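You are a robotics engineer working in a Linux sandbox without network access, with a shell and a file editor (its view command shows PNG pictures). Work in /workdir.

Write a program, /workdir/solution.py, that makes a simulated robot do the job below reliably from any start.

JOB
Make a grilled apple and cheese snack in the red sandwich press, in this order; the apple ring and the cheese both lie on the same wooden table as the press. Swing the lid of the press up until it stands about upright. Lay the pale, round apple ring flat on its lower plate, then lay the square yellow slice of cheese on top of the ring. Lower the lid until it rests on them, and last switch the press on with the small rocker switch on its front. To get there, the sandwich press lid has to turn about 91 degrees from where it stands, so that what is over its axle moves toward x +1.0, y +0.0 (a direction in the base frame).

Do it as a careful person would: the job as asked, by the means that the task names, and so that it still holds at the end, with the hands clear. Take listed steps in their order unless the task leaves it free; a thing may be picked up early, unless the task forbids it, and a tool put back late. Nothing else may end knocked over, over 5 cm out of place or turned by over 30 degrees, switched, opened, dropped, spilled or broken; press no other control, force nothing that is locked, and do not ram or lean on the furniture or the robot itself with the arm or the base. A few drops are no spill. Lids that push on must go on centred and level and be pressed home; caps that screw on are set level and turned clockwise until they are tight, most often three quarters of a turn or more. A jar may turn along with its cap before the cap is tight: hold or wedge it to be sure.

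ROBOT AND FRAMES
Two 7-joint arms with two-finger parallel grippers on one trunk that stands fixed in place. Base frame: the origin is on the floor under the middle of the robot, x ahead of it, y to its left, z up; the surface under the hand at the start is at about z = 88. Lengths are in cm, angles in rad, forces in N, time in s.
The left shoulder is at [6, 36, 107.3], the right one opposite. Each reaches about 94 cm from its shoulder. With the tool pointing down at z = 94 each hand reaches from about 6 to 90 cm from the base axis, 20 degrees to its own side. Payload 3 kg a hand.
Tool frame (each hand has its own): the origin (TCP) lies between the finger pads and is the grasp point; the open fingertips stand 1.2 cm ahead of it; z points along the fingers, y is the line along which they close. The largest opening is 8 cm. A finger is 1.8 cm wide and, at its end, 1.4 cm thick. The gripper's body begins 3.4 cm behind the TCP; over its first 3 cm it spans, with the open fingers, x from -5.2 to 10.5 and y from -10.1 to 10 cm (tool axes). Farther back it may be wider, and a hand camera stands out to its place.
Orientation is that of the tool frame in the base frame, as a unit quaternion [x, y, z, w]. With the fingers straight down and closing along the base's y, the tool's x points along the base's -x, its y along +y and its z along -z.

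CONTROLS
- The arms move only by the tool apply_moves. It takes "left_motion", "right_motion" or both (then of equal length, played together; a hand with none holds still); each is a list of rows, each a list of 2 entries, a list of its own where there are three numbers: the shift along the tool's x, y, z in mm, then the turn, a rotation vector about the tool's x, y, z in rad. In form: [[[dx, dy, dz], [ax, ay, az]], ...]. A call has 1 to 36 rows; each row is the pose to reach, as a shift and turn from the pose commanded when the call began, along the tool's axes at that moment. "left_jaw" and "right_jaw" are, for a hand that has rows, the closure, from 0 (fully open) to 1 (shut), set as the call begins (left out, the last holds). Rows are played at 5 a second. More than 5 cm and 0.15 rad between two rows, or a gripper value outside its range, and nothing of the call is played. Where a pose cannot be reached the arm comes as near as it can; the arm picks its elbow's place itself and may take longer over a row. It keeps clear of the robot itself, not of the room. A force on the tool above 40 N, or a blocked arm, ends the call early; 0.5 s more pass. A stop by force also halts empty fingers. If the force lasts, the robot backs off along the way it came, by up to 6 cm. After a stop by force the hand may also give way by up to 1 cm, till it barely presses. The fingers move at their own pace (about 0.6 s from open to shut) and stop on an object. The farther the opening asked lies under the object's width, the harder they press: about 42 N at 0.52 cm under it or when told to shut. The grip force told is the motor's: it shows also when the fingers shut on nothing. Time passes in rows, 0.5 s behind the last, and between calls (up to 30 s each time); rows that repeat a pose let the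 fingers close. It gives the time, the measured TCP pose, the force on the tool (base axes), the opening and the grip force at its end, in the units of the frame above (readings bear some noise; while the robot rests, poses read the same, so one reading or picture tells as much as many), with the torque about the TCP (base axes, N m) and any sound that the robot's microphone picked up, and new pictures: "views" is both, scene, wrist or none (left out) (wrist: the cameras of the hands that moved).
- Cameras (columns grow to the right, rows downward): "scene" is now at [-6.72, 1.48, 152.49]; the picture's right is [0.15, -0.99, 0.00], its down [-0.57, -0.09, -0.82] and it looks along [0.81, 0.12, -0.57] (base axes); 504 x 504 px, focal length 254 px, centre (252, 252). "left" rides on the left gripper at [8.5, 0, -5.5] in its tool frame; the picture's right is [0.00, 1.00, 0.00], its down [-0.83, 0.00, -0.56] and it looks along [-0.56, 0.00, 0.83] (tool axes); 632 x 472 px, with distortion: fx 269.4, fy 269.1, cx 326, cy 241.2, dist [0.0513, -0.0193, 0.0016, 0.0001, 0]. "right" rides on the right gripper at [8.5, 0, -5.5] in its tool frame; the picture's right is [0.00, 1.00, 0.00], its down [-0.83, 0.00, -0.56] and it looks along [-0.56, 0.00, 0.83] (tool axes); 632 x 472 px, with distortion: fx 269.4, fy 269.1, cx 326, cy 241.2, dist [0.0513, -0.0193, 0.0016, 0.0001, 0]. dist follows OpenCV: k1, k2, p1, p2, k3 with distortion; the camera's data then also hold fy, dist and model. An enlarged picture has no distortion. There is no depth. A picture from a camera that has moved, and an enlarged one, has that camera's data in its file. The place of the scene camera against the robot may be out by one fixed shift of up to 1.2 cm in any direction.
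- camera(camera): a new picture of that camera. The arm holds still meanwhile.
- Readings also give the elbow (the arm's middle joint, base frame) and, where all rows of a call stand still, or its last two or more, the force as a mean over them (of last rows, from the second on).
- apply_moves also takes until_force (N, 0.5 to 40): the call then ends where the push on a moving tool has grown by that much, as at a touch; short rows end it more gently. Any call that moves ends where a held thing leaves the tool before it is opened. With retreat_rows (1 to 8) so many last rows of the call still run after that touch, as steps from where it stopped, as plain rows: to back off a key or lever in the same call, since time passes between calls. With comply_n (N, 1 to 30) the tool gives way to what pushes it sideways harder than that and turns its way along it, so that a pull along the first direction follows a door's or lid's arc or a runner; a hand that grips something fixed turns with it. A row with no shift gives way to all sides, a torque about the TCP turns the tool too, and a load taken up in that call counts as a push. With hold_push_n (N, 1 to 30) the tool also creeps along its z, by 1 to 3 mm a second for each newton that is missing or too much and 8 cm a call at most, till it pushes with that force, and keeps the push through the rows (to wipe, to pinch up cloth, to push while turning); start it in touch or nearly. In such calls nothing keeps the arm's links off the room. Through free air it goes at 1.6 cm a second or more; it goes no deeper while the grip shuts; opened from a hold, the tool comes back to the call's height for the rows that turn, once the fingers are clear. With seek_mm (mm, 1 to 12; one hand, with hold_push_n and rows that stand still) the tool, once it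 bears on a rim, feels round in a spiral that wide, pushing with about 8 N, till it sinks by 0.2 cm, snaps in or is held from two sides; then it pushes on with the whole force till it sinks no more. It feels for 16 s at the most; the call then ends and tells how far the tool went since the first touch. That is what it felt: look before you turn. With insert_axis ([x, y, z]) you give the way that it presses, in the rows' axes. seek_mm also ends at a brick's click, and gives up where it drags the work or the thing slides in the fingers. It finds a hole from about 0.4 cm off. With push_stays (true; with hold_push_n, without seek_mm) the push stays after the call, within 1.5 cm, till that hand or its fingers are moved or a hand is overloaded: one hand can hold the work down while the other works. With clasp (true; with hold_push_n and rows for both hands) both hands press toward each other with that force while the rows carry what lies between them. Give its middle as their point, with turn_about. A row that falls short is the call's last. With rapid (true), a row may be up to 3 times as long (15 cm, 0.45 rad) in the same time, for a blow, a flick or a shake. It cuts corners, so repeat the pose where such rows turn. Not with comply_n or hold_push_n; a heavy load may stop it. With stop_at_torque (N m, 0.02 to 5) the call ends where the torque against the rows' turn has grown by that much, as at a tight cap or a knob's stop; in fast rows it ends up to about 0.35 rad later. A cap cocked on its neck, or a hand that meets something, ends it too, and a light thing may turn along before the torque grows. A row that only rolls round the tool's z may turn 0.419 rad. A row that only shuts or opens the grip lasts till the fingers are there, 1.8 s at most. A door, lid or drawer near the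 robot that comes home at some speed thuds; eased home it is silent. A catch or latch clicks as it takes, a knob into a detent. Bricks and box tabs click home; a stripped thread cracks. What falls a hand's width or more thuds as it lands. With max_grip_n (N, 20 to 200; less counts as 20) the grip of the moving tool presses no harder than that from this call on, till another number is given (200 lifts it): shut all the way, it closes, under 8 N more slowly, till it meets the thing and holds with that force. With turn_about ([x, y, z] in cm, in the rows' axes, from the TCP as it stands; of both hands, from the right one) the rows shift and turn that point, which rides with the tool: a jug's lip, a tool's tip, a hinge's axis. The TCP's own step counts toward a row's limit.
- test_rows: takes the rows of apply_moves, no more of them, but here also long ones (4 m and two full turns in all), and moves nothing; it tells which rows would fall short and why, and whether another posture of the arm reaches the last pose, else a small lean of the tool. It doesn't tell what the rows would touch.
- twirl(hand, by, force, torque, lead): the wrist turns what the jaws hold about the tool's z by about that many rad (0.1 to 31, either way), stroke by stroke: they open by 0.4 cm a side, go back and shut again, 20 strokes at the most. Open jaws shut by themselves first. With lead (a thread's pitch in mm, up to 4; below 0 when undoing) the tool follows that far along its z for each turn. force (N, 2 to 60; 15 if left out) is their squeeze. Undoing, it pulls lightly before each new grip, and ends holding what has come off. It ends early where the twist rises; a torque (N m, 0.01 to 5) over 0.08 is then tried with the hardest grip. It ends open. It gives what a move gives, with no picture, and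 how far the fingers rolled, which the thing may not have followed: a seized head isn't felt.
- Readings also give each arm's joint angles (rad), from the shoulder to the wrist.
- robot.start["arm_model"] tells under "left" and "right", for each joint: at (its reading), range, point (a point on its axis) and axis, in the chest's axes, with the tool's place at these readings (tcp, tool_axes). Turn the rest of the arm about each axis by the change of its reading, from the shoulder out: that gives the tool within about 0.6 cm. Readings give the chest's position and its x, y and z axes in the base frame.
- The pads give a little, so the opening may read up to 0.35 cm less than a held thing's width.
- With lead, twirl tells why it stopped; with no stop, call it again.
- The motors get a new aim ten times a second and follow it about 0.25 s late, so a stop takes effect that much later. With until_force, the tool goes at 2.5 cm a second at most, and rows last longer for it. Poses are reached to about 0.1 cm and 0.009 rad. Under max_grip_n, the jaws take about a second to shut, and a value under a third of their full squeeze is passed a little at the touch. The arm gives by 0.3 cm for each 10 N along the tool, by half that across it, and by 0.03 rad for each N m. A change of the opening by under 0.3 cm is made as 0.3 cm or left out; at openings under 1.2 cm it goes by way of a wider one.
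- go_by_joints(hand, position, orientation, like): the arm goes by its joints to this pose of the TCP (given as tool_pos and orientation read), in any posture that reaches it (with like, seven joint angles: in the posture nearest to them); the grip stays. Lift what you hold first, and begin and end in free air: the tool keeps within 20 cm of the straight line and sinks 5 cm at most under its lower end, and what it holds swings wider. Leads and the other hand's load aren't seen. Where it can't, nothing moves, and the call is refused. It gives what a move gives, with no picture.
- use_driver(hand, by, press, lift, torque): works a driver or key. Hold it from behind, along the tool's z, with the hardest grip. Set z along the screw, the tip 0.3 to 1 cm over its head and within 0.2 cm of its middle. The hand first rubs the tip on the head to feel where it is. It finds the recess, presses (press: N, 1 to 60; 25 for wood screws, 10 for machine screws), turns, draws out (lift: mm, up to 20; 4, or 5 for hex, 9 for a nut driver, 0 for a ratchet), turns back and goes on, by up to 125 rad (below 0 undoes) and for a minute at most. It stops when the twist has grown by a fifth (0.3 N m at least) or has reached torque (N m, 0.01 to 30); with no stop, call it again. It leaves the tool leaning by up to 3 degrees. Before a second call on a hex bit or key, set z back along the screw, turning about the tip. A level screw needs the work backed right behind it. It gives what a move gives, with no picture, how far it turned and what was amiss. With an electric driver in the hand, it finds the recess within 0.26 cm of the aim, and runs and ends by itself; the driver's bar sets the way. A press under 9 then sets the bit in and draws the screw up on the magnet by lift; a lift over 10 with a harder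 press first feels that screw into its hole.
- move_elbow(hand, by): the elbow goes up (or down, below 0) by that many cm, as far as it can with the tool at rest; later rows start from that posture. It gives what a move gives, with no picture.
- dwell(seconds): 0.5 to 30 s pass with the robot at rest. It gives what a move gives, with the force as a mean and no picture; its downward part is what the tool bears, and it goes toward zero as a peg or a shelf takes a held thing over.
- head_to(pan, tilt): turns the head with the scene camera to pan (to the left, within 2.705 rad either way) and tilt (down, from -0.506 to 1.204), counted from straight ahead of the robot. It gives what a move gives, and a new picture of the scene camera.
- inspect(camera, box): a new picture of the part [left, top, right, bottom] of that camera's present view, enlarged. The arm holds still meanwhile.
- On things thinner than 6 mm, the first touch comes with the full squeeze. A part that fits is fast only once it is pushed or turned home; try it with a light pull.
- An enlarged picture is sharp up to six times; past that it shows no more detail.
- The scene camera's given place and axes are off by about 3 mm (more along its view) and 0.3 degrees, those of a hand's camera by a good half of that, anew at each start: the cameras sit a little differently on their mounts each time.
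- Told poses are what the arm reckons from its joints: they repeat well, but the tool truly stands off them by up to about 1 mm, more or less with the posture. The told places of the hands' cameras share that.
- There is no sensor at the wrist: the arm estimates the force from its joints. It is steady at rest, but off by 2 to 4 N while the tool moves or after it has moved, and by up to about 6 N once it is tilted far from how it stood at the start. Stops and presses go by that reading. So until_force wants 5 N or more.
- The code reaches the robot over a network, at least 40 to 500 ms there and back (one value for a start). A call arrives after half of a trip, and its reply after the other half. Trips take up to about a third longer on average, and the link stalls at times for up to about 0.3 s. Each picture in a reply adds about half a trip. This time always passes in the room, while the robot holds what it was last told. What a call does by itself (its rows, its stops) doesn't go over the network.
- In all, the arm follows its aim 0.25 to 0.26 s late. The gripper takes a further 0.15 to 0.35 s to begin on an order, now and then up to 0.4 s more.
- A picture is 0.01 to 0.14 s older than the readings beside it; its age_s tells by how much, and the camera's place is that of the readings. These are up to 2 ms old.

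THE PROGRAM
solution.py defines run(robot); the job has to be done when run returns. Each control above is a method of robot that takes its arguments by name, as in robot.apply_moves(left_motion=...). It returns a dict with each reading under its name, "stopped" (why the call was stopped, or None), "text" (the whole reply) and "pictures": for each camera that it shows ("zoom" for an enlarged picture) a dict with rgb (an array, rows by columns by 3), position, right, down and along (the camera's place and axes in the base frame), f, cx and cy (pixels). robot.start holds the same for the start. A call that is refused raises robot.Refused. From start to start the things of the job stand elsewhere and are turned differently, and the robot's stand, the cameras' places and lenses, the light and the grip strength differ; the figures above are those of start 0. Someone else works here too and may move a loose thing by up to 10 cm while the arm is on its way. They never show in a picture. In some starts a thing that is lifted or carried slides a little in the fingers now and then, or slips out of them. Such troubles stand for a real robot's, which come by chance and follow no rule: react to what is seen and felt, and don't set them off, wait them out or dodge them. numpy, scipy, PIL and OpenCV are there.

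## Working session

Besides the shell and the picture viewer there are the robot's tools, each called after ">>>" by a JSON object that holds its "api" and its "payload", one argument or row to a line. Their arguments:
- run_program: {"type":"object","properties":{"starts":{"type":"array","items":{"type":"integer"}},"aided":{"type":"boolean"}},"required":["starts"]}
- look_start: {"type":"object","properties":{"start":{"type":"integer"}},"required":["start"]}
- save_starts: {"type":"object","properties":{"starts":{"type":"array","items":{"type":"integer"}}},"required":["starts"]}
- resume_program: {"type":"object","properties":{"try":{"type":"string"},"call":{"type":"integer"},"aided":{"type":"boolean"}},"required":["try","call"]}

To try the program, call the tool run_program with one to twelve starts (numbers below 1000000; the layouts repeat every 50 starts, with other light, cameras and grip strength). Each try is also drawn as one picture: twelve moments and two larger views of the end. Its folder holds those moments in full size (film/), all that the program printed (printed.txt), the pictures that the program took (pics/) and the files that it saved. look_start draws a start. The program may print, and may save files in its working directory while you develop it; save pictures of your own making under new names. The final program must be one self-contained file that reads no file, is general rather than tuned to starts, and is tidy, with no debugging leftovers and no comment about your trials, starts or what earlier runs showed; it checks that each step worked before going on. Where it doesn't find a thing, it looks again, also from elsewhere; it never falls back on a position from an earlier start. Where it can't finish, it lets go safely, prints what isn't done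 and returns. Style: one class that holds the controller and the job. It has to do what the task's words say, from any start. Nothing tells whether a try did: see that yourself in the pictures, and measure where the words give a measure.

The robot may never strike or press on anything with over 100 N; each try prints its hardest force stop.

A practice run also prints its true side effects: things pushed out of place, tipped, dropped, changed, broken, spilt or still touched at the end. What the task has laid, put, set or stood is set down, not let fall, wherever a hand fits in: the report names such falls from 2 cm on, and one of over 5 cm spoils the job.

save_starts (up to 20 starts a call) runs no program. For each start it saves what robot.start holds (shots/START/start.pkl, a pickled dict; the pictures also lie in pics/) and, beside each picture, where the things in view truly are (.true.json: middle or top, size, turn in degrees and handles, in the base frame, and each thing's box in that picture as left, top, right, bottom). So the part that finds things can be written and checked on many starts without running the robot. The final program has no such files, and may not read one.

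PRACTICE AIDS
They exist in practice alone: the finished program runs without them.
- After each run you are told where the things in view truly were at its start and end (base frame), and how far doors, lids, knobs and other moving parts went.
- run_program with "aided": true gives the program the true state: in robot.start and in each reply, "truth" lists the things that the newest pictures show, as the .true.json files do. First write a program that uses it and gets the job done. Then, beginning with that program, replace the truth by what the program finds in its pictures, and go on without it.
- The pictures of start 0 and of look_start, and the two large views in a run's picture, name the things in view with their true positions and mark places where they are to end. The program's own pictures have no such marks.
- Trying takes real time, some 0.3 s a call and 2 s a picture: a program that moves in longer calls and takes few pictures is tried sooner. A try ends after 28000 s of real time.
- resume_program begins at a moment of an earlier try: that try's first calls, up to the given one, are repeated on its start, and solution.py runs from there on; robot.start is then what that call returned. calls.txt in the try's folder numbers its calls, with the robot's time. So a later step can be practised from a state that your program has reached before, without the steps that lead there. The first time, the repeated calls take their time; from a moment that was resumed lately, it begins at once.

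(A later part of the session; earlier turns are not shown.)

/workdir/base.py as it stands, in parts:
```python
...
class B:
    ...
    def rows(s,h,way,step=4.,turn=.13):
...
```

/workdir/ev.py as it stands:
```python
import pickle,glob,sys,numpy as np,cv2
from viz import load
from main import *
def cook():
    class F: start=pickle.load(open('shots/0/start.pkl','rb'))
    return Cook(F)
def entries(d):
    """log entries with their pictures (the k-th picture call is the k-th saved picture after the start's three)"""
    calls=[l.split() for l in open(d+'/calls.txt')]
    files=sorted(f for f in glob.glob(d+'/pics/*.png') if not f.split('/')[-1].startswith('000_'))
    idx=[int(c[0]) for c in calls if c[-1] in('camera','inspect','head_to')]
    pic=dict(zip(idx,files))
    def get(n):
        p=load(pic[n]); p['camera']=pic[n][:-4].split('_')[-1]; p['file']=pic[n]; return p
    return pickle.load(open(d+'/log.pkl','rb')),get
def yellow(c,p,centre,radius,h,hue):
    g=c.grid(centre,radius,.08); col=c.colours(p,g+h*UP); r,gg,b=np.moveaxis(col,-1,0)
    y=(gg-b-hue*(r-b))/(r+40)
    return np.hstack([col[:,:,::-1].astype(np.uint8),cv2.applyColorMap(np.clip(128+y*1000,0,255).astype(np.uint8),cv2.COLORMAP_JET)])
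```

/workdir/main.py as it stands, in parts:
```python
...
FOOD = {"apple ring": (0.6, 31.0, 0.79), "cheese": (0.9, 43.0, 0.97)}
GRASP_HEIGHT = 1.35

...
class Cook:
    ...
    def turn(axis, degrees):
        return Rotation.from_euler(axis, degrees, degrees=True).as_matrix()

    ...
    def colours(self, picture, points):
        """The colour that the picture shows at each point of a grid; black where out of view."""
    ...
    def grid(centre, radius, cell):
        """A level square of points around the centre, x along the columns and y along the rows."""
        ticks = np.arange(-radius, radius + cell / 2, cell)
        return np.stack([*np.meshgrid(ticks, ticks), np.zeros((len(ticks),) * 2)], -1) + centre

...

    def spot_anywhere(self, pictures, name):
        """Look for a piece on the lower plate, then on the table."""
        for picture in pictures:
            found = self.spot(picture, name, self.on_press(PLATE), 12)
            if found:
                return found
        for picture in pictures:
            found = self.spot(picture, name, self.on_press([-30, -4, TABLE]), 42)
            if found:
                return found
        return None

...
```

```bash
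cd /workdir && cat runs/010_start21/log.txt | cut -c1-200 | sed -E 's/q=\[[^]]*\]//' && ls runs/010_start21 runs/010_start21/pics runs/010_start21/film
```

```text
   > fit_press True ['l', 'r'] [84.57, 0.02, -0.02, -0.64] err [0.17, 0.02, -0.02, -0.64] q [0.3, 0.23, 1704.0] (0.6s)
#4 t=5 l n=12 [34.0, 35.93, 129.97] F[0.3, -1.7, 1.4] w=8.02 g=0.2   
#5 t=8 r n=11 [34.03, -36.0, 129.94] F[1.0, -0.8, 0.1] w=8.02 g=0.1   
   > fit_press True ['l', 'r'] [84.74, 0.05, 0.3, -0.23] err [0.34, 0.05, 0.3, -0.23] q [0.3, 0.18, 1849.0] (0.9s)
#9 t=14 l n=20 [48.43, 5.38, 105.29] F[0.0, -0.3, 3.0] w=4.22 g=0.0   
   > fit_press True ['l'] [84.6, -0.03, -0.05, -0.07] err [0.2, -0.03, -0.05, -0.07] q [0.32, 0.24, 962.0] (0.3s)
#11 t=16 l n=2 [52.37, 5.52, 99.71] F[-0.7, -0.4, 1.9] w=4.22 g=0.0   
#12 t=18 l n=8 [54.63, 5.54, 96.42] F[-0.4, -0.5, 2.6] w=4.22 g=0.2   
#13 t=22 l n=7 [54.49, 5.56, 96.24] F[-6.6, 2.6, 2.3] w=2.17 g=18.1   
#14 t=24 l n=7 [54.49, 5.56, 96.24] F[0.2, -0.7, 2.3] w=2.7 g=0.0   
#15 t=32 l n=36 [91.33, 5.47, 124.29] F[0.5, 0.4, 2.5] w=2.7 g=0.0   
#16 t=35 l n=7 [91.34, 5.46, 124.3] F[0.7, 0.3, 2.5] w=4.37 g=0.0   
#17 t=37 l n=6 [81.87, 5.54, 129.74] F[0.9, -0.8, 2.2] w=4.37 g=0.0   
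#18 t=42 l n=19 [33.94, 36.03, 129.98] F[0.8, -0.2, 1.3] w=7.98 g=0.1   
   > fit_press True ['l', 'r'] [84.86, -0.11, -0.3, 99.12] err [0.46, -0.11, -0.3, -0.88] q [0.36, 0.17, 1739.0] (0.8s)
   > fit_press True ['l', 'r'] [84.87, -0.08, -0.21, 99.49] err [0.47, -0.08, -0.21, -0.51] q [0.36, 0.17, 1757.0] (0.8s)
   > spot apple ring left r42 NONE true [48.5, -8.2, 88.3] (0.1s)
   > spot apple ring right r42 [49.05, -8.07, 88.0] e=0.18 h=0.65 err [0.55, 0.13, 0.0] dyaw -14 (0.0s)
   > spot cheese left r42 [35.31, -2.86, 88.0] e=0.70 h=1.00 err [0.21, -0.26, 0.05] dyaw -1 (0.1s)
   > choose_grasp [10.0, 0.0] room 2.00 n=476 (0.0s)
#25 t=50 r n=17 [49.09, -8.06, 100.31] F[-0.6, 0.1, -0.5] w=8.02 g=0.0   
   > spot apple ring right r8 [48.77, -8.55, 88.0] e=0.15 h=0.70 err [0.27, -0.35, 0.0] dyaw 31 (0.0s)
   > choose_grasp [10.0, 0.0] room 2.00 n=476 (0.0s)
#27 t=51 r n=1 [48.82, -8.52, 100.29] F[-0.2, 1.3, -1.5] w=8.02 g=0.0   
#28 t=56 r n=11 [48.77, -8.5, 92.37] F[-0.1, 0.6, 1.8] w=8.02 g=0.0   
   > spot apple ring right r8 [48.91, -8.89, 88.0] e=0.84 h=0.60 err [0.41, -0.69, 0.0] dyaw 39 (0.0s)
#30 t=58 r n=6 [48.97, -8.79, 89.7] F[1.0, 0.5, 8.0] w=8.02 g=0.1   
#31 t=62 r n=7 [48.88, -8.86, 89.37] F[0.4, 0.3, 0.4] w=6.16 g=9.2   
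#32 t=66 r n=19 [71.29, -0.11, 96.78] F[0.4, -0.7, -0.6] w=6.16 g=9.3   
#33 t=68 r n=6 [71.36, -0.05, 95.27] F[0.8, -0.4, -0.2] w=6.16 g=9.1   
#34 t=70 r n=7 [71.36, -0.05, 95.26] F[0.9, -0.4, -0.3] w=8.02 g=0.1   
#35 t=73 r n=7 [71.37, -0.0, 104.26] F[-0.4, 0.4, 0.1] w=8.02 g=0.2   
   > spot apple ring right r8 [71.4, -0.59, 93.8] e=0.14 h=0.71 err [0.2, -0.39, 0.0] dyaw 40 (0.0s)
#37 t=78 r n=19 [33.93, -35.81, 130.22] F[-0.7, 0.0, -1.2] w=8.02 g=0.1   
   > fit_press True ['l', 'r'] [84.84, -0.14, -0.38, 99.78] err [0.44, -0.14, -0.38, -0.22] q [0.34, 0.16, 1762.0] (0.8s)
   > spot cheese left r42 [35.34, -2.8, 88.0] e=0.48 h=0.99 err [0.24, -0.2, 0.05] dyaw 0 (0.1s)
   > spot apple ring left r12 [71.78, -0.73, 93.8] e=0.76 h=0.82 err [0.58, -0.53, -0.0] dyaw -5 (0.0s)
   > choose_grasp [77.47, 0.0] room 2.00 n=173 (0.0s)
#41 t=84 r n=20 [35.41, -2.64, 100.5] F[-0.8, -0.5, -0.6] w=8.02 g=0.0   
   > spot cheese right r8 [35.34, -2.47, 88.0] e=0.24 h=0.98 err [0.24, 0.13, 0.05] dyaw 0 (0.0s)
   > choose_grasp [77.07, 0.0] room 2.00 n=173 (0.0s)
#43 t=86 r n=1 [35.41, -2.35, 100.51] F[-0.7, -1.5, -0.7] w=8.02 g=0.1   
#44 t=90 r n=11 [35.33, -2.32, 92.54] F[0.5, -0.1, 0.3] w=8.02 g=0.0   
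   > spot cheese right r8 [35.34, -2.31, 88.0] e=0.19 h=0.99 err [0.24, 0.29, 0.05] dyaw -0 (0.0s)
#46 t=93 r n=6 [35.33, -2.16, 89.51] F[-1.0, -1.5, 0.1] w=8.02 g=0.0   
#47 t=96 r n=7 [35.33, -2.16, 89.52] F[-1.2, -1.6, 0.2] w=6.46 g=15.9   
#48 t=102 r n=26 [71.44, -0.63, 97.84] F[-1.1, -0.9, -2.2] w=6.42 g=16.2   
#49 t=104 r n=7 [71.44, -0.59, 96.28] F[0.1, -0.5, -0.7] w=6.42 g=16.9  STOP stopped in row 6 (right hand): the force on the tool changed by as much as was asked;
#50 t=106 r n=7 [71.44, -0.59, 96.28] F[0.4, -0.3, -0.5] w=8.02 g=0.1   
#51 t=108 r n=7 [71.43, -0.59, 105.32] F[0.6, 0.4, -1.6] w=8.02 g=0.1   
   > spot cheese right r8 [71.28, -0.95, 94.4] e=0.27 h=0.99 err [0.28, -0.35, -0.05] dyaw 1 (0.0s)
#53 t=113 r n=19 [34.06, -36.02, 129.99] F[0.7, 0.4, -0.2] w=8.02 g=0.0   
   > fit_press True ['l', 'r'] [84.87, -0.1, -0.32, 99.4] err [0.47, -0.1, -0.32, -0.6] q [0.35, 0.16, 1765.0] (0.8s)
#57 t=120 l n=21 [81.78, 5.29, 130.2] F[0.5, -0.5, 1.8] w=4.26 g=0.1   
   > fit_press True ['l'] [84.64, 0.02, -0.42, 100.25] err [0.24, 0.02, -0.42, 0.25] q [0.41, 0.37, 824.0] (0.2s)
#59 t=122 l n=2 [87.89, 5.28, 126.6] F[0.6, 0.5, 2.6] w=4.26 g=0.1   
#60 t=125 l n=9 [91.31, 5.38, 124.63] F[0.5, 0.0, 2.4] w=4.26 g=0.2   
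#61 t=128 l n=7 [91.37, 5.37, 124.33] F[-2.3, 0.1, 3.0] w=2.17 g=17.9   
#62 t=130 l n=7 [91.33, 5.38, 124.62] F[-0.7, 0.3, 0.2] w=2.7 g=1.9   
#63 t=138 l n=36 [55.24, 5.57, 101.13] F[-3.2, 0.8, -0.5] w=2.74 g=2.8   
#64 t=143 l n=18 [54.78, 5.63, 96.95] F[0.4, -0.3, 3.0] w=3.65 g=0.1   
#65 t=145 l n=7 [54.77, 5.62, 96.94] F[0.5, -0.3, 3.0] w=4.45 g=0.1   
#66 t=147 l n=6 [48.39, 5.72, 105.93] F[1.1, -0.9, 0.0] w=4.45 g=0.0   
#67 t=151 l n=18 [33.94, 35.99, 130.03] F[0.3, -0.8, 1.3] w=8.02 g=0.0   
   > fit_press True ['l', 'r'] [84.88, 0.08, 0.33, 2.45] err [0.48, 0.08, 0.33, -0.55] q [0.29, 0.16, 1739.0] (0.8s)
#71 t=160 l n=32 [48.53, -14.45, 97.05] F[0.7, -0.5, 3.7] w=8.02 g=0.0   
   > fit_press True ['l'] [84.64, -0.27, -0.29, 2.76] err [0.24, -0.27, -0.29, -0.04] q [0.36, 0.25, 892.0] (0.2s)
#73 t=166 l n=12 [56.48, -15.64, 91.76] F[0.3, -0.3, 2.3] w=8.02 g=0.0   
#74 t=169 l n=11 [57.56, -15.97, 91.79] F[-11.4, -0.5, 3.1] w=7.98 g=0.2   
#75 t=171 l n=9 [48.08, -14.4, 96.97] F[1.9, -0.7, 2.2] w=8.02 g=0.1   
#76 t=178 l n=30 [44.49, -8.56, 102.14] F[0.4, -1.1, 1.4] w=8.02 g=0.1   
   > fit_press True ['l'] [84.22, -0.04, -0.6, 2.52] err [-0.18, -0.04, -0.6, 0.02] q [0.36, 0.22, 826.0] (0.2s)
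   > lamp_lit False [12.89, 10.87] true -7.0 (0.3s)
#78 t=185 l n=30 [47.63, -13.99, 97.03] F[1.9, -0.3, 1.7] w=8.02 g=0.0   
   > fit_press True ['l'] [84.63, -0.27, -0.35, 2.46] err [0.23, -0.27, -0.35, 0.06] q [0.31, 0.23, 905.0] (0.3s)
#80 t=191 l n=12 [56.5, -15.62, 91.72] F[-0.3, -0.7, 3.2] w=8.02 g=0.0   
#81 t=194 l n=12 [57.67, -15.95, 91.77] F[-14.5, -2.4, 2.8] w=7.98 g=0.2   heard: click
#82 t=196 l n=9 [48.08, -14.31, 97.01] F[1.5, -1.5, 1.3] w=8.02 g=0.0   
#83 t=203 l n=30 [44.52, -8.55, 102.17] F[0.2, -0.1, 1.5] w=8.02 g=0.0   
   > fit_press True ['l'] [84.21, 0.01, -0.53, 2.32] err [-0.19, 0.01, -0.53, 0.02] q [0.36, 0.19, 826.0] (0.2s)
   > lamp_lit True [234.78, 10.23] true 7.0 (0.3s)
#85 t=208 l n=17 [33.96, 36.01, 129.92] F[1.7, -0.7, 2.3] w=8.02 g=0.1   
runs/010_start21:
calls.txt
film
film.png
log.pkl
log.txt
pics
printed.txt
solution.py

runs/010_start21/film:
00_0s.png
01_8s.png
02_32s.png
03_44s.png
04_62s.png
05_78s.png
06_90s.png
07_108s.png
08_128s.png
09_152s.png
10_185s.png
11_208s.png

runs/010_start21/pics:
000_left.json
000_left.png
000_right.json
000_right.png
000_scene.json
000_scene.png
001_left.json
001_left.png
002_right.json
002_right.png
003_scene.json
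003_scene.png
007_left.json
007_left.png
008_right.json
008_right.png
009_scene.json
009_scene.png
012_left.json
012_left.png
024_left.json
024_left.png
025_right.json
025_right.png
026_scene.json
026_scene.png
027_left.json
027_left.png
028_right.json
028_right.png
029_scene.json
029_scene.png
032_right.json
032_right.png
036_right.json
036_right.png
045_right.json
045_right.png
048_left.json
048_left.png
049_right.json
049_right.png
050_scene.json
050_scene.png
053_right.json
053_right.png
057_right.json
057_right.png
067_right.json
067_right.png
069_left.json
069_left.png
070_right.json
070_right.png
071_scene.json
071_scene.png
073_left.json
073_left.png
087_left.json
087_left.png
088_right.json
088_right.png
089_scene.json
089_scene.png
091_left.json
091_left.png
098_left.json
098_left.png
101_left.json
101_left.png
107_left.json
107_left.png
```

```bash
cd /workdir && grep -n "spot\|STOP" runs/010_start1/log.txt runs/010_start20/log.txt | grep -E "r8|STOP" | sed -E 's/q=\[[^]]*\]//' | cut -c1-190; cat > t11.py <<'E'
from ev import *
c=cook(); rows=[]
for d in sorted(glob.glob('runs/010_*')):
    log,get=entries(d); ims=[]
    for e in log:
        if e[0]=='spot' and e[4]==8 and e[2]=='apple ring':
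            p=get(e[1]); t=np.array(e[5]['centre']); t[2]+=.3
            col=c.colours(p,c.grid(t,5,.04))[:,:,::-1].astype(np.uint8).copy()
            ims.append(col)
    ims=ims[:2]+ims[-1:]
    rows.append(np.hstack(ims))
cv2.imwrite('v/a.png',np.vstack([np.hstack(rows[i:i+2]) for i in (0,2,4)]))
E
python t11.py
```

```text
runs/010_start1/log.txt:21:   > spot apple ring left r8 [25.23, -7.58, 88.0] e=0.23 h=0.57 err [0.03, 0.02, 0.0] dyaw -10 (0.0s)
runs/010_start1/log.txt:25:   > spot apple ring left r8 [25.34, -7.61, 88.0] e=0.19 h=0.26 err [0.14, -0.01, 0.0] dyaw 27 (0.0s)
runs/010_start1/log.txt:35:   > spot apple ring left r8 [25.3, -7.58, 88.0] e=0.23 h=0.57 err [-0.0, 0.02, 0.0] dyaw -9 (0.0s)
runs/010_start1/log.txt:39:   > spot apple ring left r8 [25.38, -7.62, 88.0] e=0.15 h=0.45 err [0.08, -0.02, 0.0] dyaw -9 (0.0s)
runs/010_start1/log.txt:41:#43 t=84 l n=7 [25.35, -7.64, 89.35] F[0.0, -0.8, 1.7] w=5.61 g=24.0  STOP stopped in row 3 (left hand): the held thing left the tool; the commanded pose is now th
runs/010_start1/log.txt:45:   > spot apple ring left r8 NONE true [25.3, -7.6, 88.3] (0.0s)
runs/010_start1/log.txt:52:   > spot apple ring left r8 [25.29, -7.54, 88.0] e=0.33 h=0.55 err [-0.01, 0.06, 0.0] dyaw -9 (0.0s)
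runs/010_start1/log.txt:56:   > spot apple ring left r8 [25.41, -7.62, 88.0] e=0.21 h=0.42 err [0.11, -0.02, 0.0] dyaw -9 (0.0s)
runs/010_start1/log.txt:62:   > spot apple ring left r8 [60.8, 0.07, 93.8] e=0.37 h=0.68 err [0.0, 0.07, -0.0] dyaw 31 (0.0s)
runs/010_start1/log.txt:69:   > spot cheese left r8 [38.44, -8.81, 88.0] e=0.17 h=0.99 err [0.04, 0.09, 0.05] dyaw 0 (0.0s)
runs/010_start1/log.txt:73:   > spot cheese left r8 NONE true [42.6, -3.1, 88.4] (0.0s)
runs/010_start1/log.txt:80:   > spot cheese left r8 [42.62, -2.97, 88.0] e=0.19 h=0.99 err [0.02, 0.13, 0.05] dyaw -0 (0.0s)
runs/010_start1/log.txt:84:   > spot cheese left r8 [42.71, -2.98, 88.0] e=0.21 h=1.00 err [0.11, 0.12, 0.05] dyaw 0 (0.0s)
runs/010_start1/log.txt:91:   > spot cheese left r8 [60.72, 0.15, 94.4] e=0.15 h=1.00 err [0.02, 0.05, -0.05] dyaw 1 (0.0s)
runs/010_start20/log.txt:22:   > spot apple ring left r8 [47.65, -16.32, 88.0] e=0.28 h=0.71 err [-0.15, -0.02, 0.0] dyaw -44 (0.0s)
runs/010_start20/log.txt:26:   > spot apple ring left r8 [47.69, -16.32, 88.0] e=0.21 h=0.51 err [-0.11, -0.02, 0.0] dyaw -44 (0.0s)
runs/010_start20/log.txt:33:   > spot apple ring left r8 [65.56, 9.61, 93.8] e=0.27 h=0.60 err [-0.14, -0.19, 0.0] dyaw 26 (0.0s)
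runs/010_start20/log.txt:41:   > spot cheese left r8 [38.21, 11.34, 88.0] e=0.10 h=0.99 err [-0.09, -0.16, 0.05] dyaw -0 (0.0s)
runs/010_start20/log.txt:45:   > spot cheese left r8 NONE true [46.2, 10.8, 88.4] (0.0s)
runs/010_start20/log.txt:52:   > spot cheese left r8 [46.08, 10.64, 88.0] e=0.14 h=1.00 err [-0.12, -0.16, 0.05] dyaw 0 (0.0s)
runs/010_start20/log.txt:56:   > spot cheese left r8 [46.07, 10.67, 88.0] e=0.15 h=1.02 err [-0.13, -0.13, 0.05] dyaw 1 (0.0s)
runs/010_start20/log.txt:63:   > spot cheese left r8 [65.52, 9.43, 94.4] e=0.14 h=0.96 err [-0.08, -0.17, -0.05] dyaw 0 (0.0s)
```

View /workdir/v/a.png

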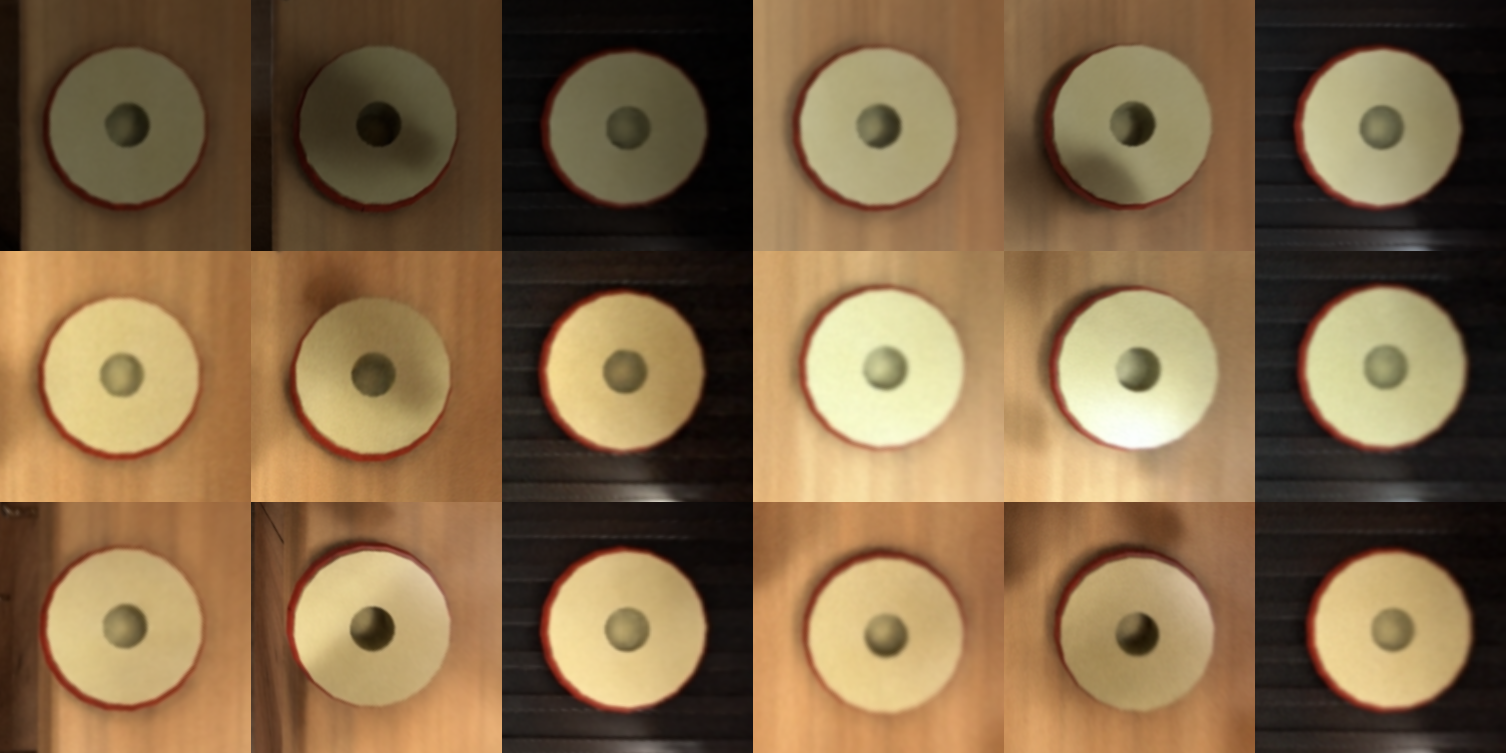

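```bash
cd /workdir && cp main.py main_v1.py && python - <<'E'
s=open('main.py').read()
s=s.replace('''    def spot_anywhere(self, pictures, name):''','''    def trace(self, picture, name, centre, yaw):
        """In a close picture, slide the piece's outline onto the edges near where it is expected."""
        angles = np.radians(np.arange(3, 360, 6))
        spokes = np.c_[np.cos(angles), np.sin(angles), 0 * angles]
        if name == "cheese":
            spokes /= np.abs(spokes).max(1, keepdims=True)
        normals = np.trunc(spokes) if name == "cheese" else spokes
        best, share = (centre, yaw), 0.0
        for reach, cell, gap, skews in ((2.0, 0.2, 0.25, range(-15, 16, 5)), (0.3, 0.05, 0.12, range(-3, 4))):
            feet, tried = self.grid(best[0], reach, cell).reshape(-1, 1, 3), []
            for angle in best[1] + np.array(skews if name == "cheese" else [0]):
                edge, out = (vectors @ self.turn("z", angle).T for vectors in (FOOD_RADIUS * spokes, normals))
                side_seen = (name == "cheese") & (((picture["position"] - centre - edge) * out).sum(1) > 0)
                edge[~side_seen, 2] = FOOD[name][0]
                inner, outer = (np.log(self.colours(picture, feet + edge + side * out) + 12) for side in (-gap, gap))
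                step = np.linalg.norm(inner - outer, axis=-1)
                score = np.tanh(step / 0.25).mean(1)
                tried.append((score.max(), (step[score.argmax()] > 0.1).mean(), feet[score.argmax(), 0], angle))
            _, share, *best = max(tried, key=lambda entry: entry[0])
        self.share = share
        return best if share > 0.6 else None

    def spot_anywhere(self, pictures, name):''')
s=s.replace("GRASP_HEIGHT = 1.35","FOOD_RADIUS, GRASP_HEIGHT = 3.3, 1.35")
open('main.py','w').write(s)
E
cat > t12.py <<'E'
from ev import *
import time
c=cook(); rng=np.random.default_rng(0); ims=[]
for d in sorted(glob.glob('runs/009_*')+glob.glob('runs/010_*')):
    log,get=entries(d); s=d[9:]
    for e in log:
        if e[0]=='spot' and e[4]==8:
            p=get(e[1]); t=np.array(e[5]['centre']); t[2]=e[3][2]
            g=e[3]+[*rng.uniform(-.8,.8,2),0]; t0=time.time()
            o=c.trace(p,e[2],g,e[5]['yaw']+rng.uniform(-8,8))
            s+=f"\n   {e[2][:3]} h={p['position'][2]-t[2]:.0f} share {c.share:.2f} "+(f"err {(o[0]-t)[:2].round(2)} dyaw {o[1]-e[5]['yaw']:.0f}" if o else f"NONE off {np.linalg.norm(t-g):.1f}")
            c.trace(p,'cheese' if e[2]!='cheese' else 'apple ring',g,0); s+=f" | other {c.share:.2f}"
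            c.trace(p,e[2],g+[0,5,0],e[5]['yaw']); s+=f" shifted {c.share:.2f}  {(time.time()-t0)/3:.2f}s"
    print(s)
E
python t12.py
```

```text
start0
   app h=18 share 1.00 err [-0.32 -0.05] dyaw -7 | other 0.57 shifted 0.38  0.07s
   app h=10 share 0.97 err [-0.37  0.02] dyaw 7 | other 0.62 shifted 0.33  0.06s
   app h=18 share 1.00 err [-0.12  0.  ] dyaw 1 | other 0.85 shifted 0.80  0.06s
   che h=18 share 0.97 err [-0.14  0.01] dyaw 0 | other 0.53 shifted 0.32  0.11s
   che h=10 share 0.80 err [-0.34  0.15] dyaw 1 | other 0.63 shifted 0.38  0.11s
   che h=18 share 1.00 err [-0.07 -0.12] dyaw 1 | other 0.53 shifted 0.73  0.12s
start1
   app h=18 share 1.00 err [-0.09  0.2 ] dyaw -8 | other 0.63 shifted 0.55  0.08s
   app h=10 share 1.00 err [-0.07  0.19] dyaw 2 | other 0.53 shifted 0.62  0.07s
   app h=18 share 1.00 err [-0.15  0.19] dyaw 8 | other 0.68 shifted 0.40  0.07s
   app h=10 share 0.98 err [-0.08  0.17] dyaw 2 | other 0.63 shifted 0.43  0.08s
   app h=18 share 0.53 NONE off 36.7 | other 0.60 shifted 0.67  0.07s
   app h=18 share 0.98 err [-0.12  0.16] dyaw -3 | other 0.62 shifted 0.45  0.07s
   app h=10 share 0.97 err [-0.08  0.18] dyaw 7 | other 0.60 shifted 0.47  0.07s
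   app h=18 share 1.00 err [-0.04  0.09] dyaw -3 | other 0.75 shifted 0.72  0.07s
   che h=18 share 0.95 err [0.03 0.08] dyaw 0 | other 0.47 shifted 0.33  0.11s
   che h=10 share 0.50 NONE off 7.1 | other 0.38 shifted 0.60  0.12s
   che h=18 share 0.98 err [-0.17  0.13] dyaw 1 | other 0.50 shifted 0.52  0.12s
   che h=10 share 0.98 err [-0.15  0.13] dyaw -0 | other 0.58 shifted 0.48  0.12s
   che h=16 share 1.00 err [-0.01  0.06] dyaw -1 | other 0.48 shifted 0.67  0.13s
start11
   app h=18 share 1.00 err [-0.25  0.16] dyaw -7 | other 0.58 shifted 0.33  0.08s
   app h=10 share 1.00 err [-0.11  0.01] dyaw -7 | other 0.62 shifted 0.45  0.07s
   app h=18 share 0.58 NONE off 35.5 | other 0.63 shifted 0.73  0.07s
   app h=18 share 1.00 err [-0.29  0.14] dyaw -2 | other 0.60 shifted 0.40  0.08s
   app h=10 share 0.98 err [-0.14  0.01] dyaw 7 | other 0.57 shifted 0.52  0.08s
   app h=18 share 0.65 err [33.2  10.33] dyaw -0 | other 0.68 shifted 0.73  0.07s
   app h=18 share 1.00 err [-0.05 -0.03] dyaw 8 | other 0.55 shifted 0.37  0.07s
   app h=10 share 1.00 err [0.14 0.  ] dyaw 4 | other 0.50 shifted 0.37  0.07s
   app h=16 share 1.00 err [0.04 0.05] dyaw 5 | other 0.75 shifted 0.85  0.07s
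   che h=18 share 0.98 err [-0.14  0.16] dyaw 0 | other 0.47 shifted 0.33  0.13s
   che h=10 share 1.00 err [0.   0.03] dyaw 1 | other 0.50 shifted 0.52  0.13s
   che h=16 share 1.00 err [0.02 0.14] dyaw -1 | other 0.50 shifted 0.88  0.13s
start20
   app h=18 share 1.00 err [-0.37  0.1 ] dyaw 7 | other 0.45 shifted 0.30  0.07s
   app h=10 share 1.00 err [-0.27  0.19] dyaw 6 | other 0.62 shifted 0.40  0.08s
   app h=16 share 1.00 err [-0.16 -0.24] dyaw -4 | other 0.90 shifted 0.92  0.08s
   che h=18 share 0.97 err [-0.24 -0.02] dyaw 0 | other 0.48 shifted 0.40  0.13s
   che h=10 share 0.30 NONE off 7.9 | other 0.37 shifted 0.47  0.12s
   che h=18 share 0.97 err [-0.27 -0.01] dyaw -0 | other 0.52 shifted 0.42  0.12s
   che h=10 share 0.95 err [-0.37 -0.11] dyaw -1 | other 0.58 shifted 0.48  0.13s
   che h=16 share 1.00 err [-0.12 -0.22] dyaw -1 | other 0.53 shifted 0.83  0.13s
start21
   app h=18 share 1.00 err [ 0.01 -0.32] dyaw -7 | other 0.52 shifted 0.23  0.08s
   app h=10 share 1.00 err [ 0.22 -0.26] dyaw 7 | other 0.52 shifted 0.25  0.09s
   app h=16 share 1.00 err [ 0.26 -0.42] dyaw -4 | other 0.82 shifted 0.80  0.08s
   che h=18 share 0.98 err [ 0.21 -0.14] dyaw -0 | other 0.47 shifted 0.25  0.14s
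   che h=10 share 0.98 err [ 0.2  -0.04] dyaw -0 | other 0.57 shifted 0.42  0.13s
   che h=16 share 1.00 err [ 0.19 -0.35] dyaw -0 | other 0.47 shifted 0.70  0.13s
start4
   app h=18 share 0.98 err [-0.15  0.12] dyaw 2 | other 0.68 shifted 0.55  0.08s
   app h=10 share 1.00 err [-0.29 -0.21] dyaw 1 | other 0.55 shifted 0.53  0.09s
   app h=16 share 1.00 err [-0.04  0.05] dyaw -6 | other 0.88 shifted 0.80  0.08s
   che h=18 share 0.97 err [-0.11  0.09] dyaw 1 | other 0.47 shifted 0.37  0.14s
   che h=10 share 0.97 err [-0.11  0.07] dyaw 0 | other 0.48 shifted 0.43  0.13s
   che h=16 share 1.00 err [-0.08  0.06] dyaw -1 | other 0.52 shifted 0.75  0.14s
start9
   app h=18 share 1.00 err [0.14 0.12] dyaw 3 | other 0.47 shifted 0.23  0.08s
   app h=10 share 0.97 err [0.16 0.05] dyaw 6 | other 0.52 shifted 0.37  0.07s
   app h=16 share 1.00 err [0.49 0.08] dyaw -1 | other 0.83 shifted 0.82  0.07s
   che h=18 share 0.98 err [0.29 0.04] dyaw 0 | other 0.53 shifted 0.30  0.11s
   che h=10 share 0.98 err [ 0.26 -0.15] dyaw -0 | other 0.57 shifted 0.52  0.12s
   che h=16 share 1.00 err [0.53 0.09] dyaw 1 | other 0.53 shifted 0.85  0.13s
```

```bash
cd /workdir && sed -i "s/e\[2\]=='apple ring'/e[2]=='cheese'/; s/t\[2\]+=.3/t[2]+=.45/; s/c.grid(t,5,.04)/c.grid(t,6.25,.05)/; s/ims=ims\[:2\]+ims\[-1:\]/ims=ims[-3:]/" t11.py && python t11.py
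```

```text
(no output)
```

View /workdir/v/a.png

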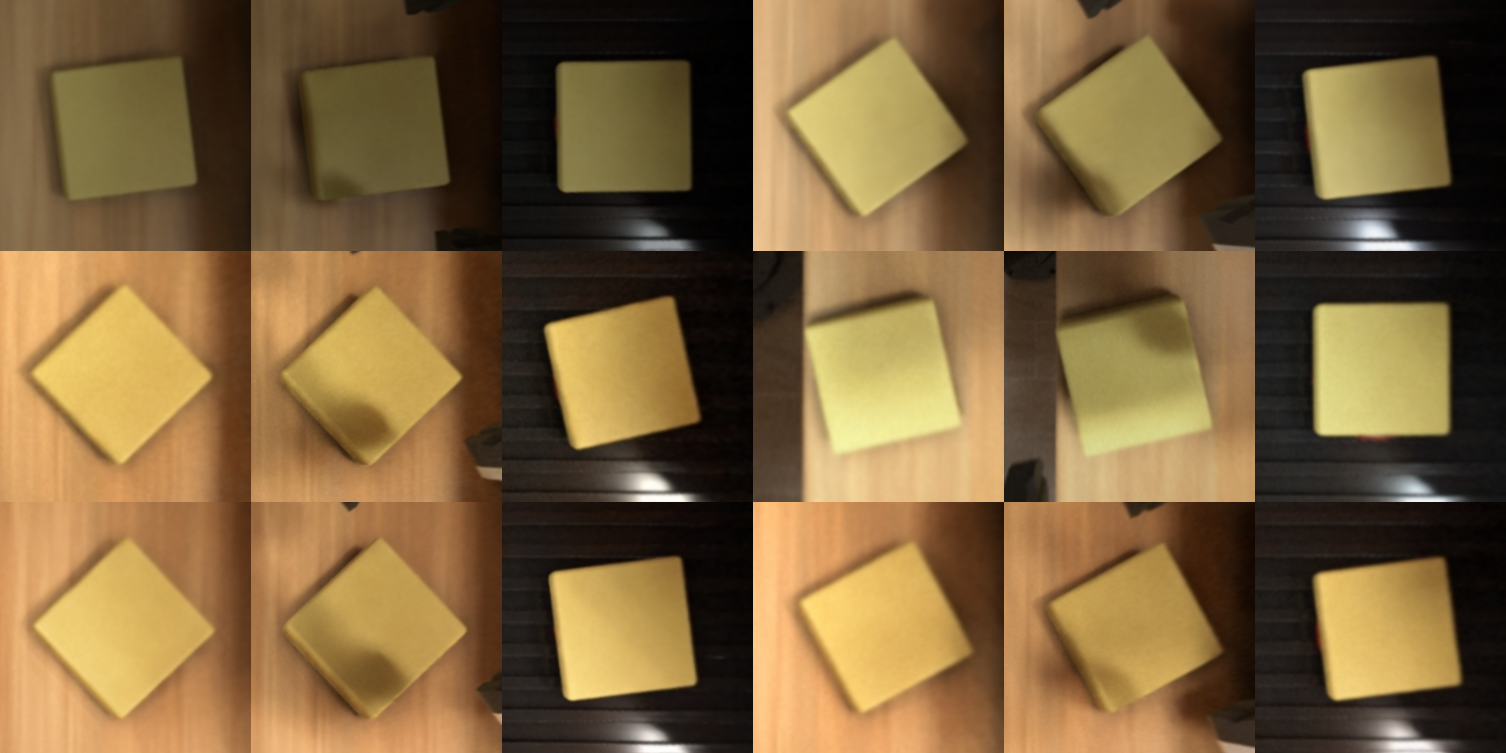

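```bash
cd /workdir && python - <<'E'
s=open('main.py').read()
s=s.replace("+ 12) for side in (-gap, gap))","+ 25) for side in (-gap, gap))")
s=s.replace("step = np.linalg.norm(inner - outer, axis=-1)","step = np.maximum((inner - outer) @ [-0.5, 2, -0.5], 0)")
s=s.replace("> 0.1).mean()","> 0.06).mean()")
open('main.py','w').write(s)
E
python t12.py
```

```text
start0
   app h=18 share 0.48 NONE off 0.6 | other 0.37 shifted 0.32  0.07s
   app h=10 share 0.55 NONE off 1.0 | other 0.42 shifted 0.28  0.07s
   app h=18 share 1.00 err [-0.07  0.  ] dyaw 1 | other 0.48 shifted 0.65  0.07s
   che h=18 share 0.73 err [0.21 0.06] dyaw 0 | other 0.53 shifted 0.17  0.12s
   che h=10 share 0.48 NONE off 0.9 | other 0.57 shifted 0.30  0.12s
   che h=18 share 0.95 err [-0.02 -0.02] dyaw 1 | other 0.55 shifted 0.47  0.12s
start1
   app h=18 share 0.50 NONE off 0.7 | other 0.42 shifted 0.30  0.07s
   app h=10 share 0.62 err [-0.02 -0.06] dyaw 2 | other 0.43 shifted 0.42  0.07s
   app h=18 share 0.48 NONE off 0.6 | other 0.40 shifted 0.30  0.08s
   app h=10 share 0.67 err [-0.03 -0.03] dyaw 2 | other 0.38 shifted 0.42  0.07s
   app h=18 share 0.18 NONE off 36.7 | other 0.33 shifted 0.48  0.07s
   app h=18 share 0.48 NONE off 0.4 | other 0.47 shifted 0.37  0.07s
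   app h=10 share 0.57 NONE off 0.7 | other 0.40 shifted 0.43  0.08s
   app h=18 share 0.85 err [0.01 0.14] dyaw -3 | other 0.50 shifted 0.40  0.07s
   che h=18 share 0.93 err [0.03 0.08] dyaw 0 | other 0.50 shifted 0.35  0.12s
   che h=10 share 0.42 NONE off 7.1 | other 0.23 shifted 0.42  0.12s
   che h=18 share 0.95 err [0.03 0.13] dyaw -0 | other 0.50 shifted 0.35  0.12s
   che h=10 share 0.93 err [0.1  0.13] dyaw -0 | other 0.52 shifted 0.32  0.12s
   che h=16 share 1.00 err [-0.06  0.06] dyaw 0 | other 0.47 shifted 0.50  0.12s
start11
   app h=18 share 0.55 NONE off 0.7 | other 0.38 shifted 0.27  0.07s
   app h=10 share 0.92 err [ 0.09 -0.04] dyaw -7 | other 0.27 shifted 0.33  0.07s
   app h=18 share 0.33 NONE off 35.5 | other 0.43 shifted 0.48  0.08s
   app h=18 share 0.58 NONE off 0.8 | other 0.37 shifted 0.33  0.08s
   app h=10 share 0.95 err [ 0.06 -0.04] dyaw 7 | other 0.27 shifted 0.37  0.09s
   app h=18 share 0.32 NONE off 35.6 | other 0.52 shifted 0.53  0.08s
   app h=18 share 0.68 err [0.15 0.02] dyaw 8 | other 0.38 shifted 0.35  0.08s
   app h=10 share 0.95 err [0.19 0.1 ] dyaw 4 | other 0.30 shifted 0.17  0.08s
   app h=16 share 1.00 err [0.04 0.05] dyaw 5 | other 0.55 shifted 0.57  0.08s
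   che h=18 share 0.97 err [0.11 0.01] dyaw 0 | other 0.47 shifted 0.25  0.13s
   che h=10 share 0.97 err [ 0.2  -0.07] dyaw 1 | other 0.50 shifted 0.40  0.12s
   che h=16 share 1.00 err [0.02 0.14] dyaw -1 | other 0.42 shifted 0.75  0.13s
start20
   app h=18 share 0.48 NONE off 0.5 | other 0.33 shifted 0.13  0.07s
   app h=10 share 0.50 NONE off 1.0 | other 0.35 shifted 0.25  0.07s
   app h=16 share 1.00 err [-0.11 -0.19] dyaw -4 | other 0.55 shifted 0.67  0.08s
   che h=18 share 0.97 err [-0.09 -0.12] dyaw 0 | other 0.53 shifted 0.28  0.12s
   che h=10 share 0.20 NONE off 7.9 | other 0.15 shifted 0.47  0.14s
   che h=18 share 0.97 err [-0.12 -0.16] dyaw -0 | other 0.50 shifted 0.28  0.14s
   che h=10 share 0.75 err [-0.07 -0.21] dyaw 0 | other 0.58 shifted 0.37  0.12s
   che h=16 share 1.00 err [-0.07 -0.17] dyaw -0 | other 0.52 shifted 0.52  0.11s
start21
   app h=18 share 0.60 NONE off 0.7 | other 0.25 shifted 0.18  0.07s
   app h=10 share 0.85 err [ 0.27 -0.26] dyaw 7 | other 0.35 shifted 0.18  0.08s
   app h=16 share 1.00 err [ 0.21 -0.37] dyaw -4 | other 0.57 shifted 0.58  0.07s
   che h=18 share 0.95 err [0.26 0.06] dyaw -1 | other 0.45 shifted 0.35  0.12s
   che h=10 share 0.97 err [0.25 0.11] dyaw -0 | other 0.42 shifted 0.38  0.12s
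   che h=16 share 1.00 err [ 0.19 -0.35] dyaw -0 | other 0.40 shifted 0.47  0.12s
start4
   app h=18 share 0.53 NONE off 0.3 | other 0.45 shifted 0.43  0.07s
   app h=10 share 0.60 NONE off 0.8 | other 0.57 shifted 0.40  0.07s
   app h=16 share 1.00 err [-0.04  0.1 ] dyaw -6 | other 0.50 shifted 0.58  0.08s
   che h=18 share 0.98 err [ 0.04 -0.06] dyaw 2 | other 0.47 shifted 0.30  0.12s
   che h=10 share 0.93 err [ 0.04 -0.03] dyaw 1 | other 0.50 shifted 0.33  0.12s
   che h=16 share 1.00 err [-0.08  0.06] dyaw -1 | other 0.43 shifted 0.52  0.12s
start9
   app h=18 share 0.50 NONE off 0.4 | other 0.27 shifted 0.15  0.07s
   app h=10 share 0.52 NONE off 1.0 | other 0.32 shifted 0.30  0.07s
   app h=16 share 1.00 err [0.49 0.08] dyaw -1 | other 0.60 shifted 0.57  0.07s
   che h=18 share 0.95 err [ 0.54 -0.11] dyaw 0 | other 0.57 shifted 0.22  0.12s
   che h=10 share 0.68 err [0.36 0.  ] dyaw -0 | other 0.58 shifted 0.28  0.11s
   che h=16 share 1.00 err [0.53 0.09] dyaw -1 | other 0.52 shifted 0.57  0.11s
```

```bash
cd /workdir && python - <<'E'
s=open('main.py').read()
s=s.replace("(FOOD_RADIUS * spokes, normals)","((3.27 if name=='cheese' else 3.14) * spokes, normals)")
s=s.replace("(0.3, 0.05, 0.12,","(0.3, 0.05, 0.16,")
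open('main.py','w').write(s)
E
python t12.py
```

```text
start0
   app h=18 share 1.00 err [-0.07  0.05] dyaw -7 | other 0.43 shifted 0.35  0.08s
   app h=10 share 1.00 err [-0.12  0.07] dyaw 7 | other 0.45 shifted 0.35  0.08s
   app h=18 share 1.00 err [-0.07  0.  ] dyaw 1 | other 0.48 shifted 0.70  0.08s
   che h=18 share 0.95 err [0.01 0.06] dyaw 0 | other 0.40 shifted 0.28  0.13s
   che h=10 share 0.70 err [0.51 0.15] dyaw 1 | other 0.45 shifted 0.28  0.13s
   che h=18 share 0.98 err [-0.02 -0.02] dyaw -0 | other 0.42 shifted 0.50  0.12s
start1
   app h=18 share 1.00 err [0.01 0.05] dyaw -8 | other 0.43 shifted 0.38  0.07s
   app h=10 share 1.00 err [0.08 0.04] dyaw 2 | other 0.43 shifted 0.43  0.07s
   app h=18 share 1.00 err [-0.05  0.09] dyaw 8 | other 0.43 shifted 0.38  0.07s
   app h=10 share 1.00 err [ 0.02 -0.03] dyaw 2 | other 0.42 shifted 0.43  0.07s
   app h=18 share 0.35 NONE off 36.7 | other 0.50 shifted 0.52  0.08s
   app h=18 share 1.00 err [0.03 0.06] dyaw -3 | other 0.47 shifted 0.43  0.09s
   app h=10 share 1.00 err [0.07 0.03] dyaw 7 | other 0.40 shifted 0.48  0.10s
   app h=18 share 1.00 err [0.01 0.09] dyaw -3 | other 0.42 shifted 0.50  0.08s
   che h=18 share 0.98 err [0.03 0.08] dyaw 0 | other 0.37 shifted 0.35  0.14s
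   che h=10 share 0.48 NONE off 7.1 | other 0.38 shifted 0.48  0.13s
   che h=18 share 0.98 err [0.08 0.13] dyaw -0 | other 0.35 shifted 0.40  0.12s
   che h=10 share 0.95 err [0.15 0.13] dyaw 1 | other 0.50 shifted 0.33  0.11s
   che h=16 share 1.00 err [-0.06  0.06] dyaw -1 | other 0.38 shifted 0.53  0.11s
start11
   app h=18 share 1.00 err [-0.05  0.06] dyaw -7 | other 0.38 shifted 0.17  0.07s
   app h=10 share 1.00 err [ 0.14 -0.04] dyaw -7 | other 0.30 shifted 0.42  0.08s
   app h=18 share 0.40 NONE off 35.5 | other 0.53 shifted 0.57  0.08s
   app h=18 share 1.00 err [-0.04  0.04] dyaw -2 | other 0.40 shifted 0.38  0.08s
   app h=10 share 1.00 err [ 0.11 -0.04] dyaw 7 | other 0.30 shifted 0.40  0.07s
   app h=18 share 0.38 NONE off 35.6 | other 0.67 shifted 0.62  0.08s
   app h=18 share 1.00 err [0.1  0.07] dyaw 8 | other 0.38 shifted 0.43  0.07s
   app h=10 share 1.00 err [0.24 0.15] dyaw 4 | other 0.32 shifted 0.22  0.07s
   app h=16 share 1.00 err [0.04 0.1 ] dyaw 5 | other 0.60 shifted 0.77  0.07s
   che h=18 share 0.98 err [0.11 0.01] dyaw 0 | other 0.42 shifted 0.35  0.11s
   che h=10 share 0.98 err [ 0.25 -0.07] dyaw 1 | other 0.47 shifted 0.47  0.11s
   che h=16 share 1.00 err [0.02 0.14] dyaw -2 | other 0.40 shifted 0.78  0.12s
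start20
   app h=18 share 1.00 err [-0.17  0.  ] dyaw 7 | other 0.35 shifted 0.25  0.08s
   app h=10 share 1.00 err [-0.17 -0.01] dyaw 6 | other 0.33 shifted 0.47  0.09s
   app h=16 share 1.00 err [-0.11 -0.19] dyaw -4 | other 0.53 shifted 0.82  0.07s
   che h=18 share 0.97 err [-0.09 -0.12] dyaw 0 | other 0.37 shifted 0.32  0.11s
   che h=10 share 0.20 NONE off 7.9 | other 0.20 shifted 0.50  0.11s
   che h=18 share 0.97 err [-0.12 -0.16] dyaw -0 | other 0.37 shifted 0.33  0.12s
   che h=10 share 0.97 err [-0.17 -0.11] dyaw 0 | other 0.50 shifted 0.40  0.11s
   che h=16 share 1.00 err [-0.12 -0.17] dyaw -0 | other 0.40 shifted 0.53  0.11s
start21
   app h=18 share 1.00 err [ 0.26 -0.37] dyaw -7 | other 0.27 shifted 0.25  0.08s
   app h=10 share 1.00 err [ 0.37 -0.26] dyaw 7 | other 0.37 shifted 0.27  0.09s
   app h=16 share 1.00 err [ 0.21 -0.37] dyaw -4 | other 0.55 shifted 0.62  0.08s
   che h=18 share 0.97 err [0.26 0.06] dyaw -0 | other 0.42 shifted 0.37  0.13s
   che h=10 share 0.98 err [0.25 0.11] dyaw -0 | other 0.38 shifted 0.40  0.11s
   che h=16 share 1.00 err [ 0.19 -0.35] dyaw 1 | other 0.42 shifted 0.48  0.11s
start4
   app h=18 share 1.00 err [-0.1   0.02] dyaw 2 | other 0.43 shifted 0.50  0.07s
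   app h=10 share 1.00 err [-0.19 -0.01] dyaw 1 | other 0.55 shifted 0.52  0.07s
   app h=16 share 1.00 err [-0.04  0.1 ] dyaw -6 | other 0.55 shifted 0.67  0.07s
   che h=18 share 0.98 err [ 0.04 -0.06] dyaw 1 | other 0.37 shifted 0.32  0.12s
   che h=10 share 0.97 err [ 0.09 -0.03] dyaw 1 | other 0.47 shifted 0.40  0.13s
   che h=16 share 1.00 err [-0.08  0.06] dyaw -2 | other 0.37 shifted 0.55  0.13s
start9
   app h=18 share 1.00 err [0.29 0.27] dyaw 3 | other 0.30 shifted 0.20  0.08s
   app h=10 share 1.00 err [0.31 0.2 ] dyaw 6 | other 0.38 shifted 0.37  0.08s
   app h=16 share 1.00 err [0.49 0.13] dyaw -1 | other 0.60 shifted 0.57  0.07s
   che h=18 share 0.97 err [ 0.59 -0.11] dyaw 1 | other 0.45 shifted 0.30  0.12s
   che h=10 share 0.97 err [ 0.51 -0.1 ] dyaw 1 | other 0.55 shifted 0.45  0.12s
   che h=16 share 1.00 err [0.53 0.09] dyaw -2 | other 0.43 shifted 0.60  0.12s
```

```bash
cd /workdir && grep -E "r8|choose" runs/010_start9/log.txt | cut -c1-150; cat > t13.py <<'E'
from ev import *
c=cook(); ims=[]
for d in ['runs/009_start0','runs/010_start9','runs/010_start21','runs/010_start1']:
    log,get=entries(d)
    es=[e for e in log if e[0]=='spot' and e[4]==8 and e[2]=='cheese']
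    p=get(es[1][1]); ims.append(p['rgb'][:,:,::-1])
cv2.imwrite('v/a.png',np.vstack([np.hstack(ims[:2]),np.hstack(ims[2:])]))
E
python t13.py
```

```text
   > choose_grasp [60.0, 0.0] room 2.00 n=331 (0.0s)
   > spot apple ring right r8 [47.35, -25.2, 88.0] e=0.27 h=0.62 err [0.25, 0.3, 0.0] dyaw -13 (0.0s)
   > choose_grasp [60.0, 0.0] room 2.00 n=331 (0.0s)
   > spot apple ring right r8 [47.3, -25.14, 88.0] e=0.41 h=0.34 err [0.2, 0.36, 0.0] dyaw -42 (0.0s)
   > spot apple ring right r8 [66.17, -4.73, 93.8] e=0.31 h=0.71 err [0.47, 0.07, 0.0] dyaw -42 (0.0s)
   > choose_grasp [-27.9, 1.8] room 2.00 n=975 (0.0s)
   > spot cheese right r8 [49.02, -6.88, 88.0] e=0.13 h=1.00 err [0.52, -0.08, 0.05] dyaw 1 (0.0s)
   > choose_grasp [-21.3, 1.0] room 2.00 n=975 (0.0s)
   > spot cheese right r8 [49.0, -6.83, 88.0] e=0.14 h=0.98 err [0.5, -0.03, 0.05] dyaw 1 (0.0s)
   > spot cheese right r8 [66.15, -4.73, 94.4] e=0.20 h=0.99 err [0.55, 0.07, -0.05] dyaw -1 (0.0s)
```

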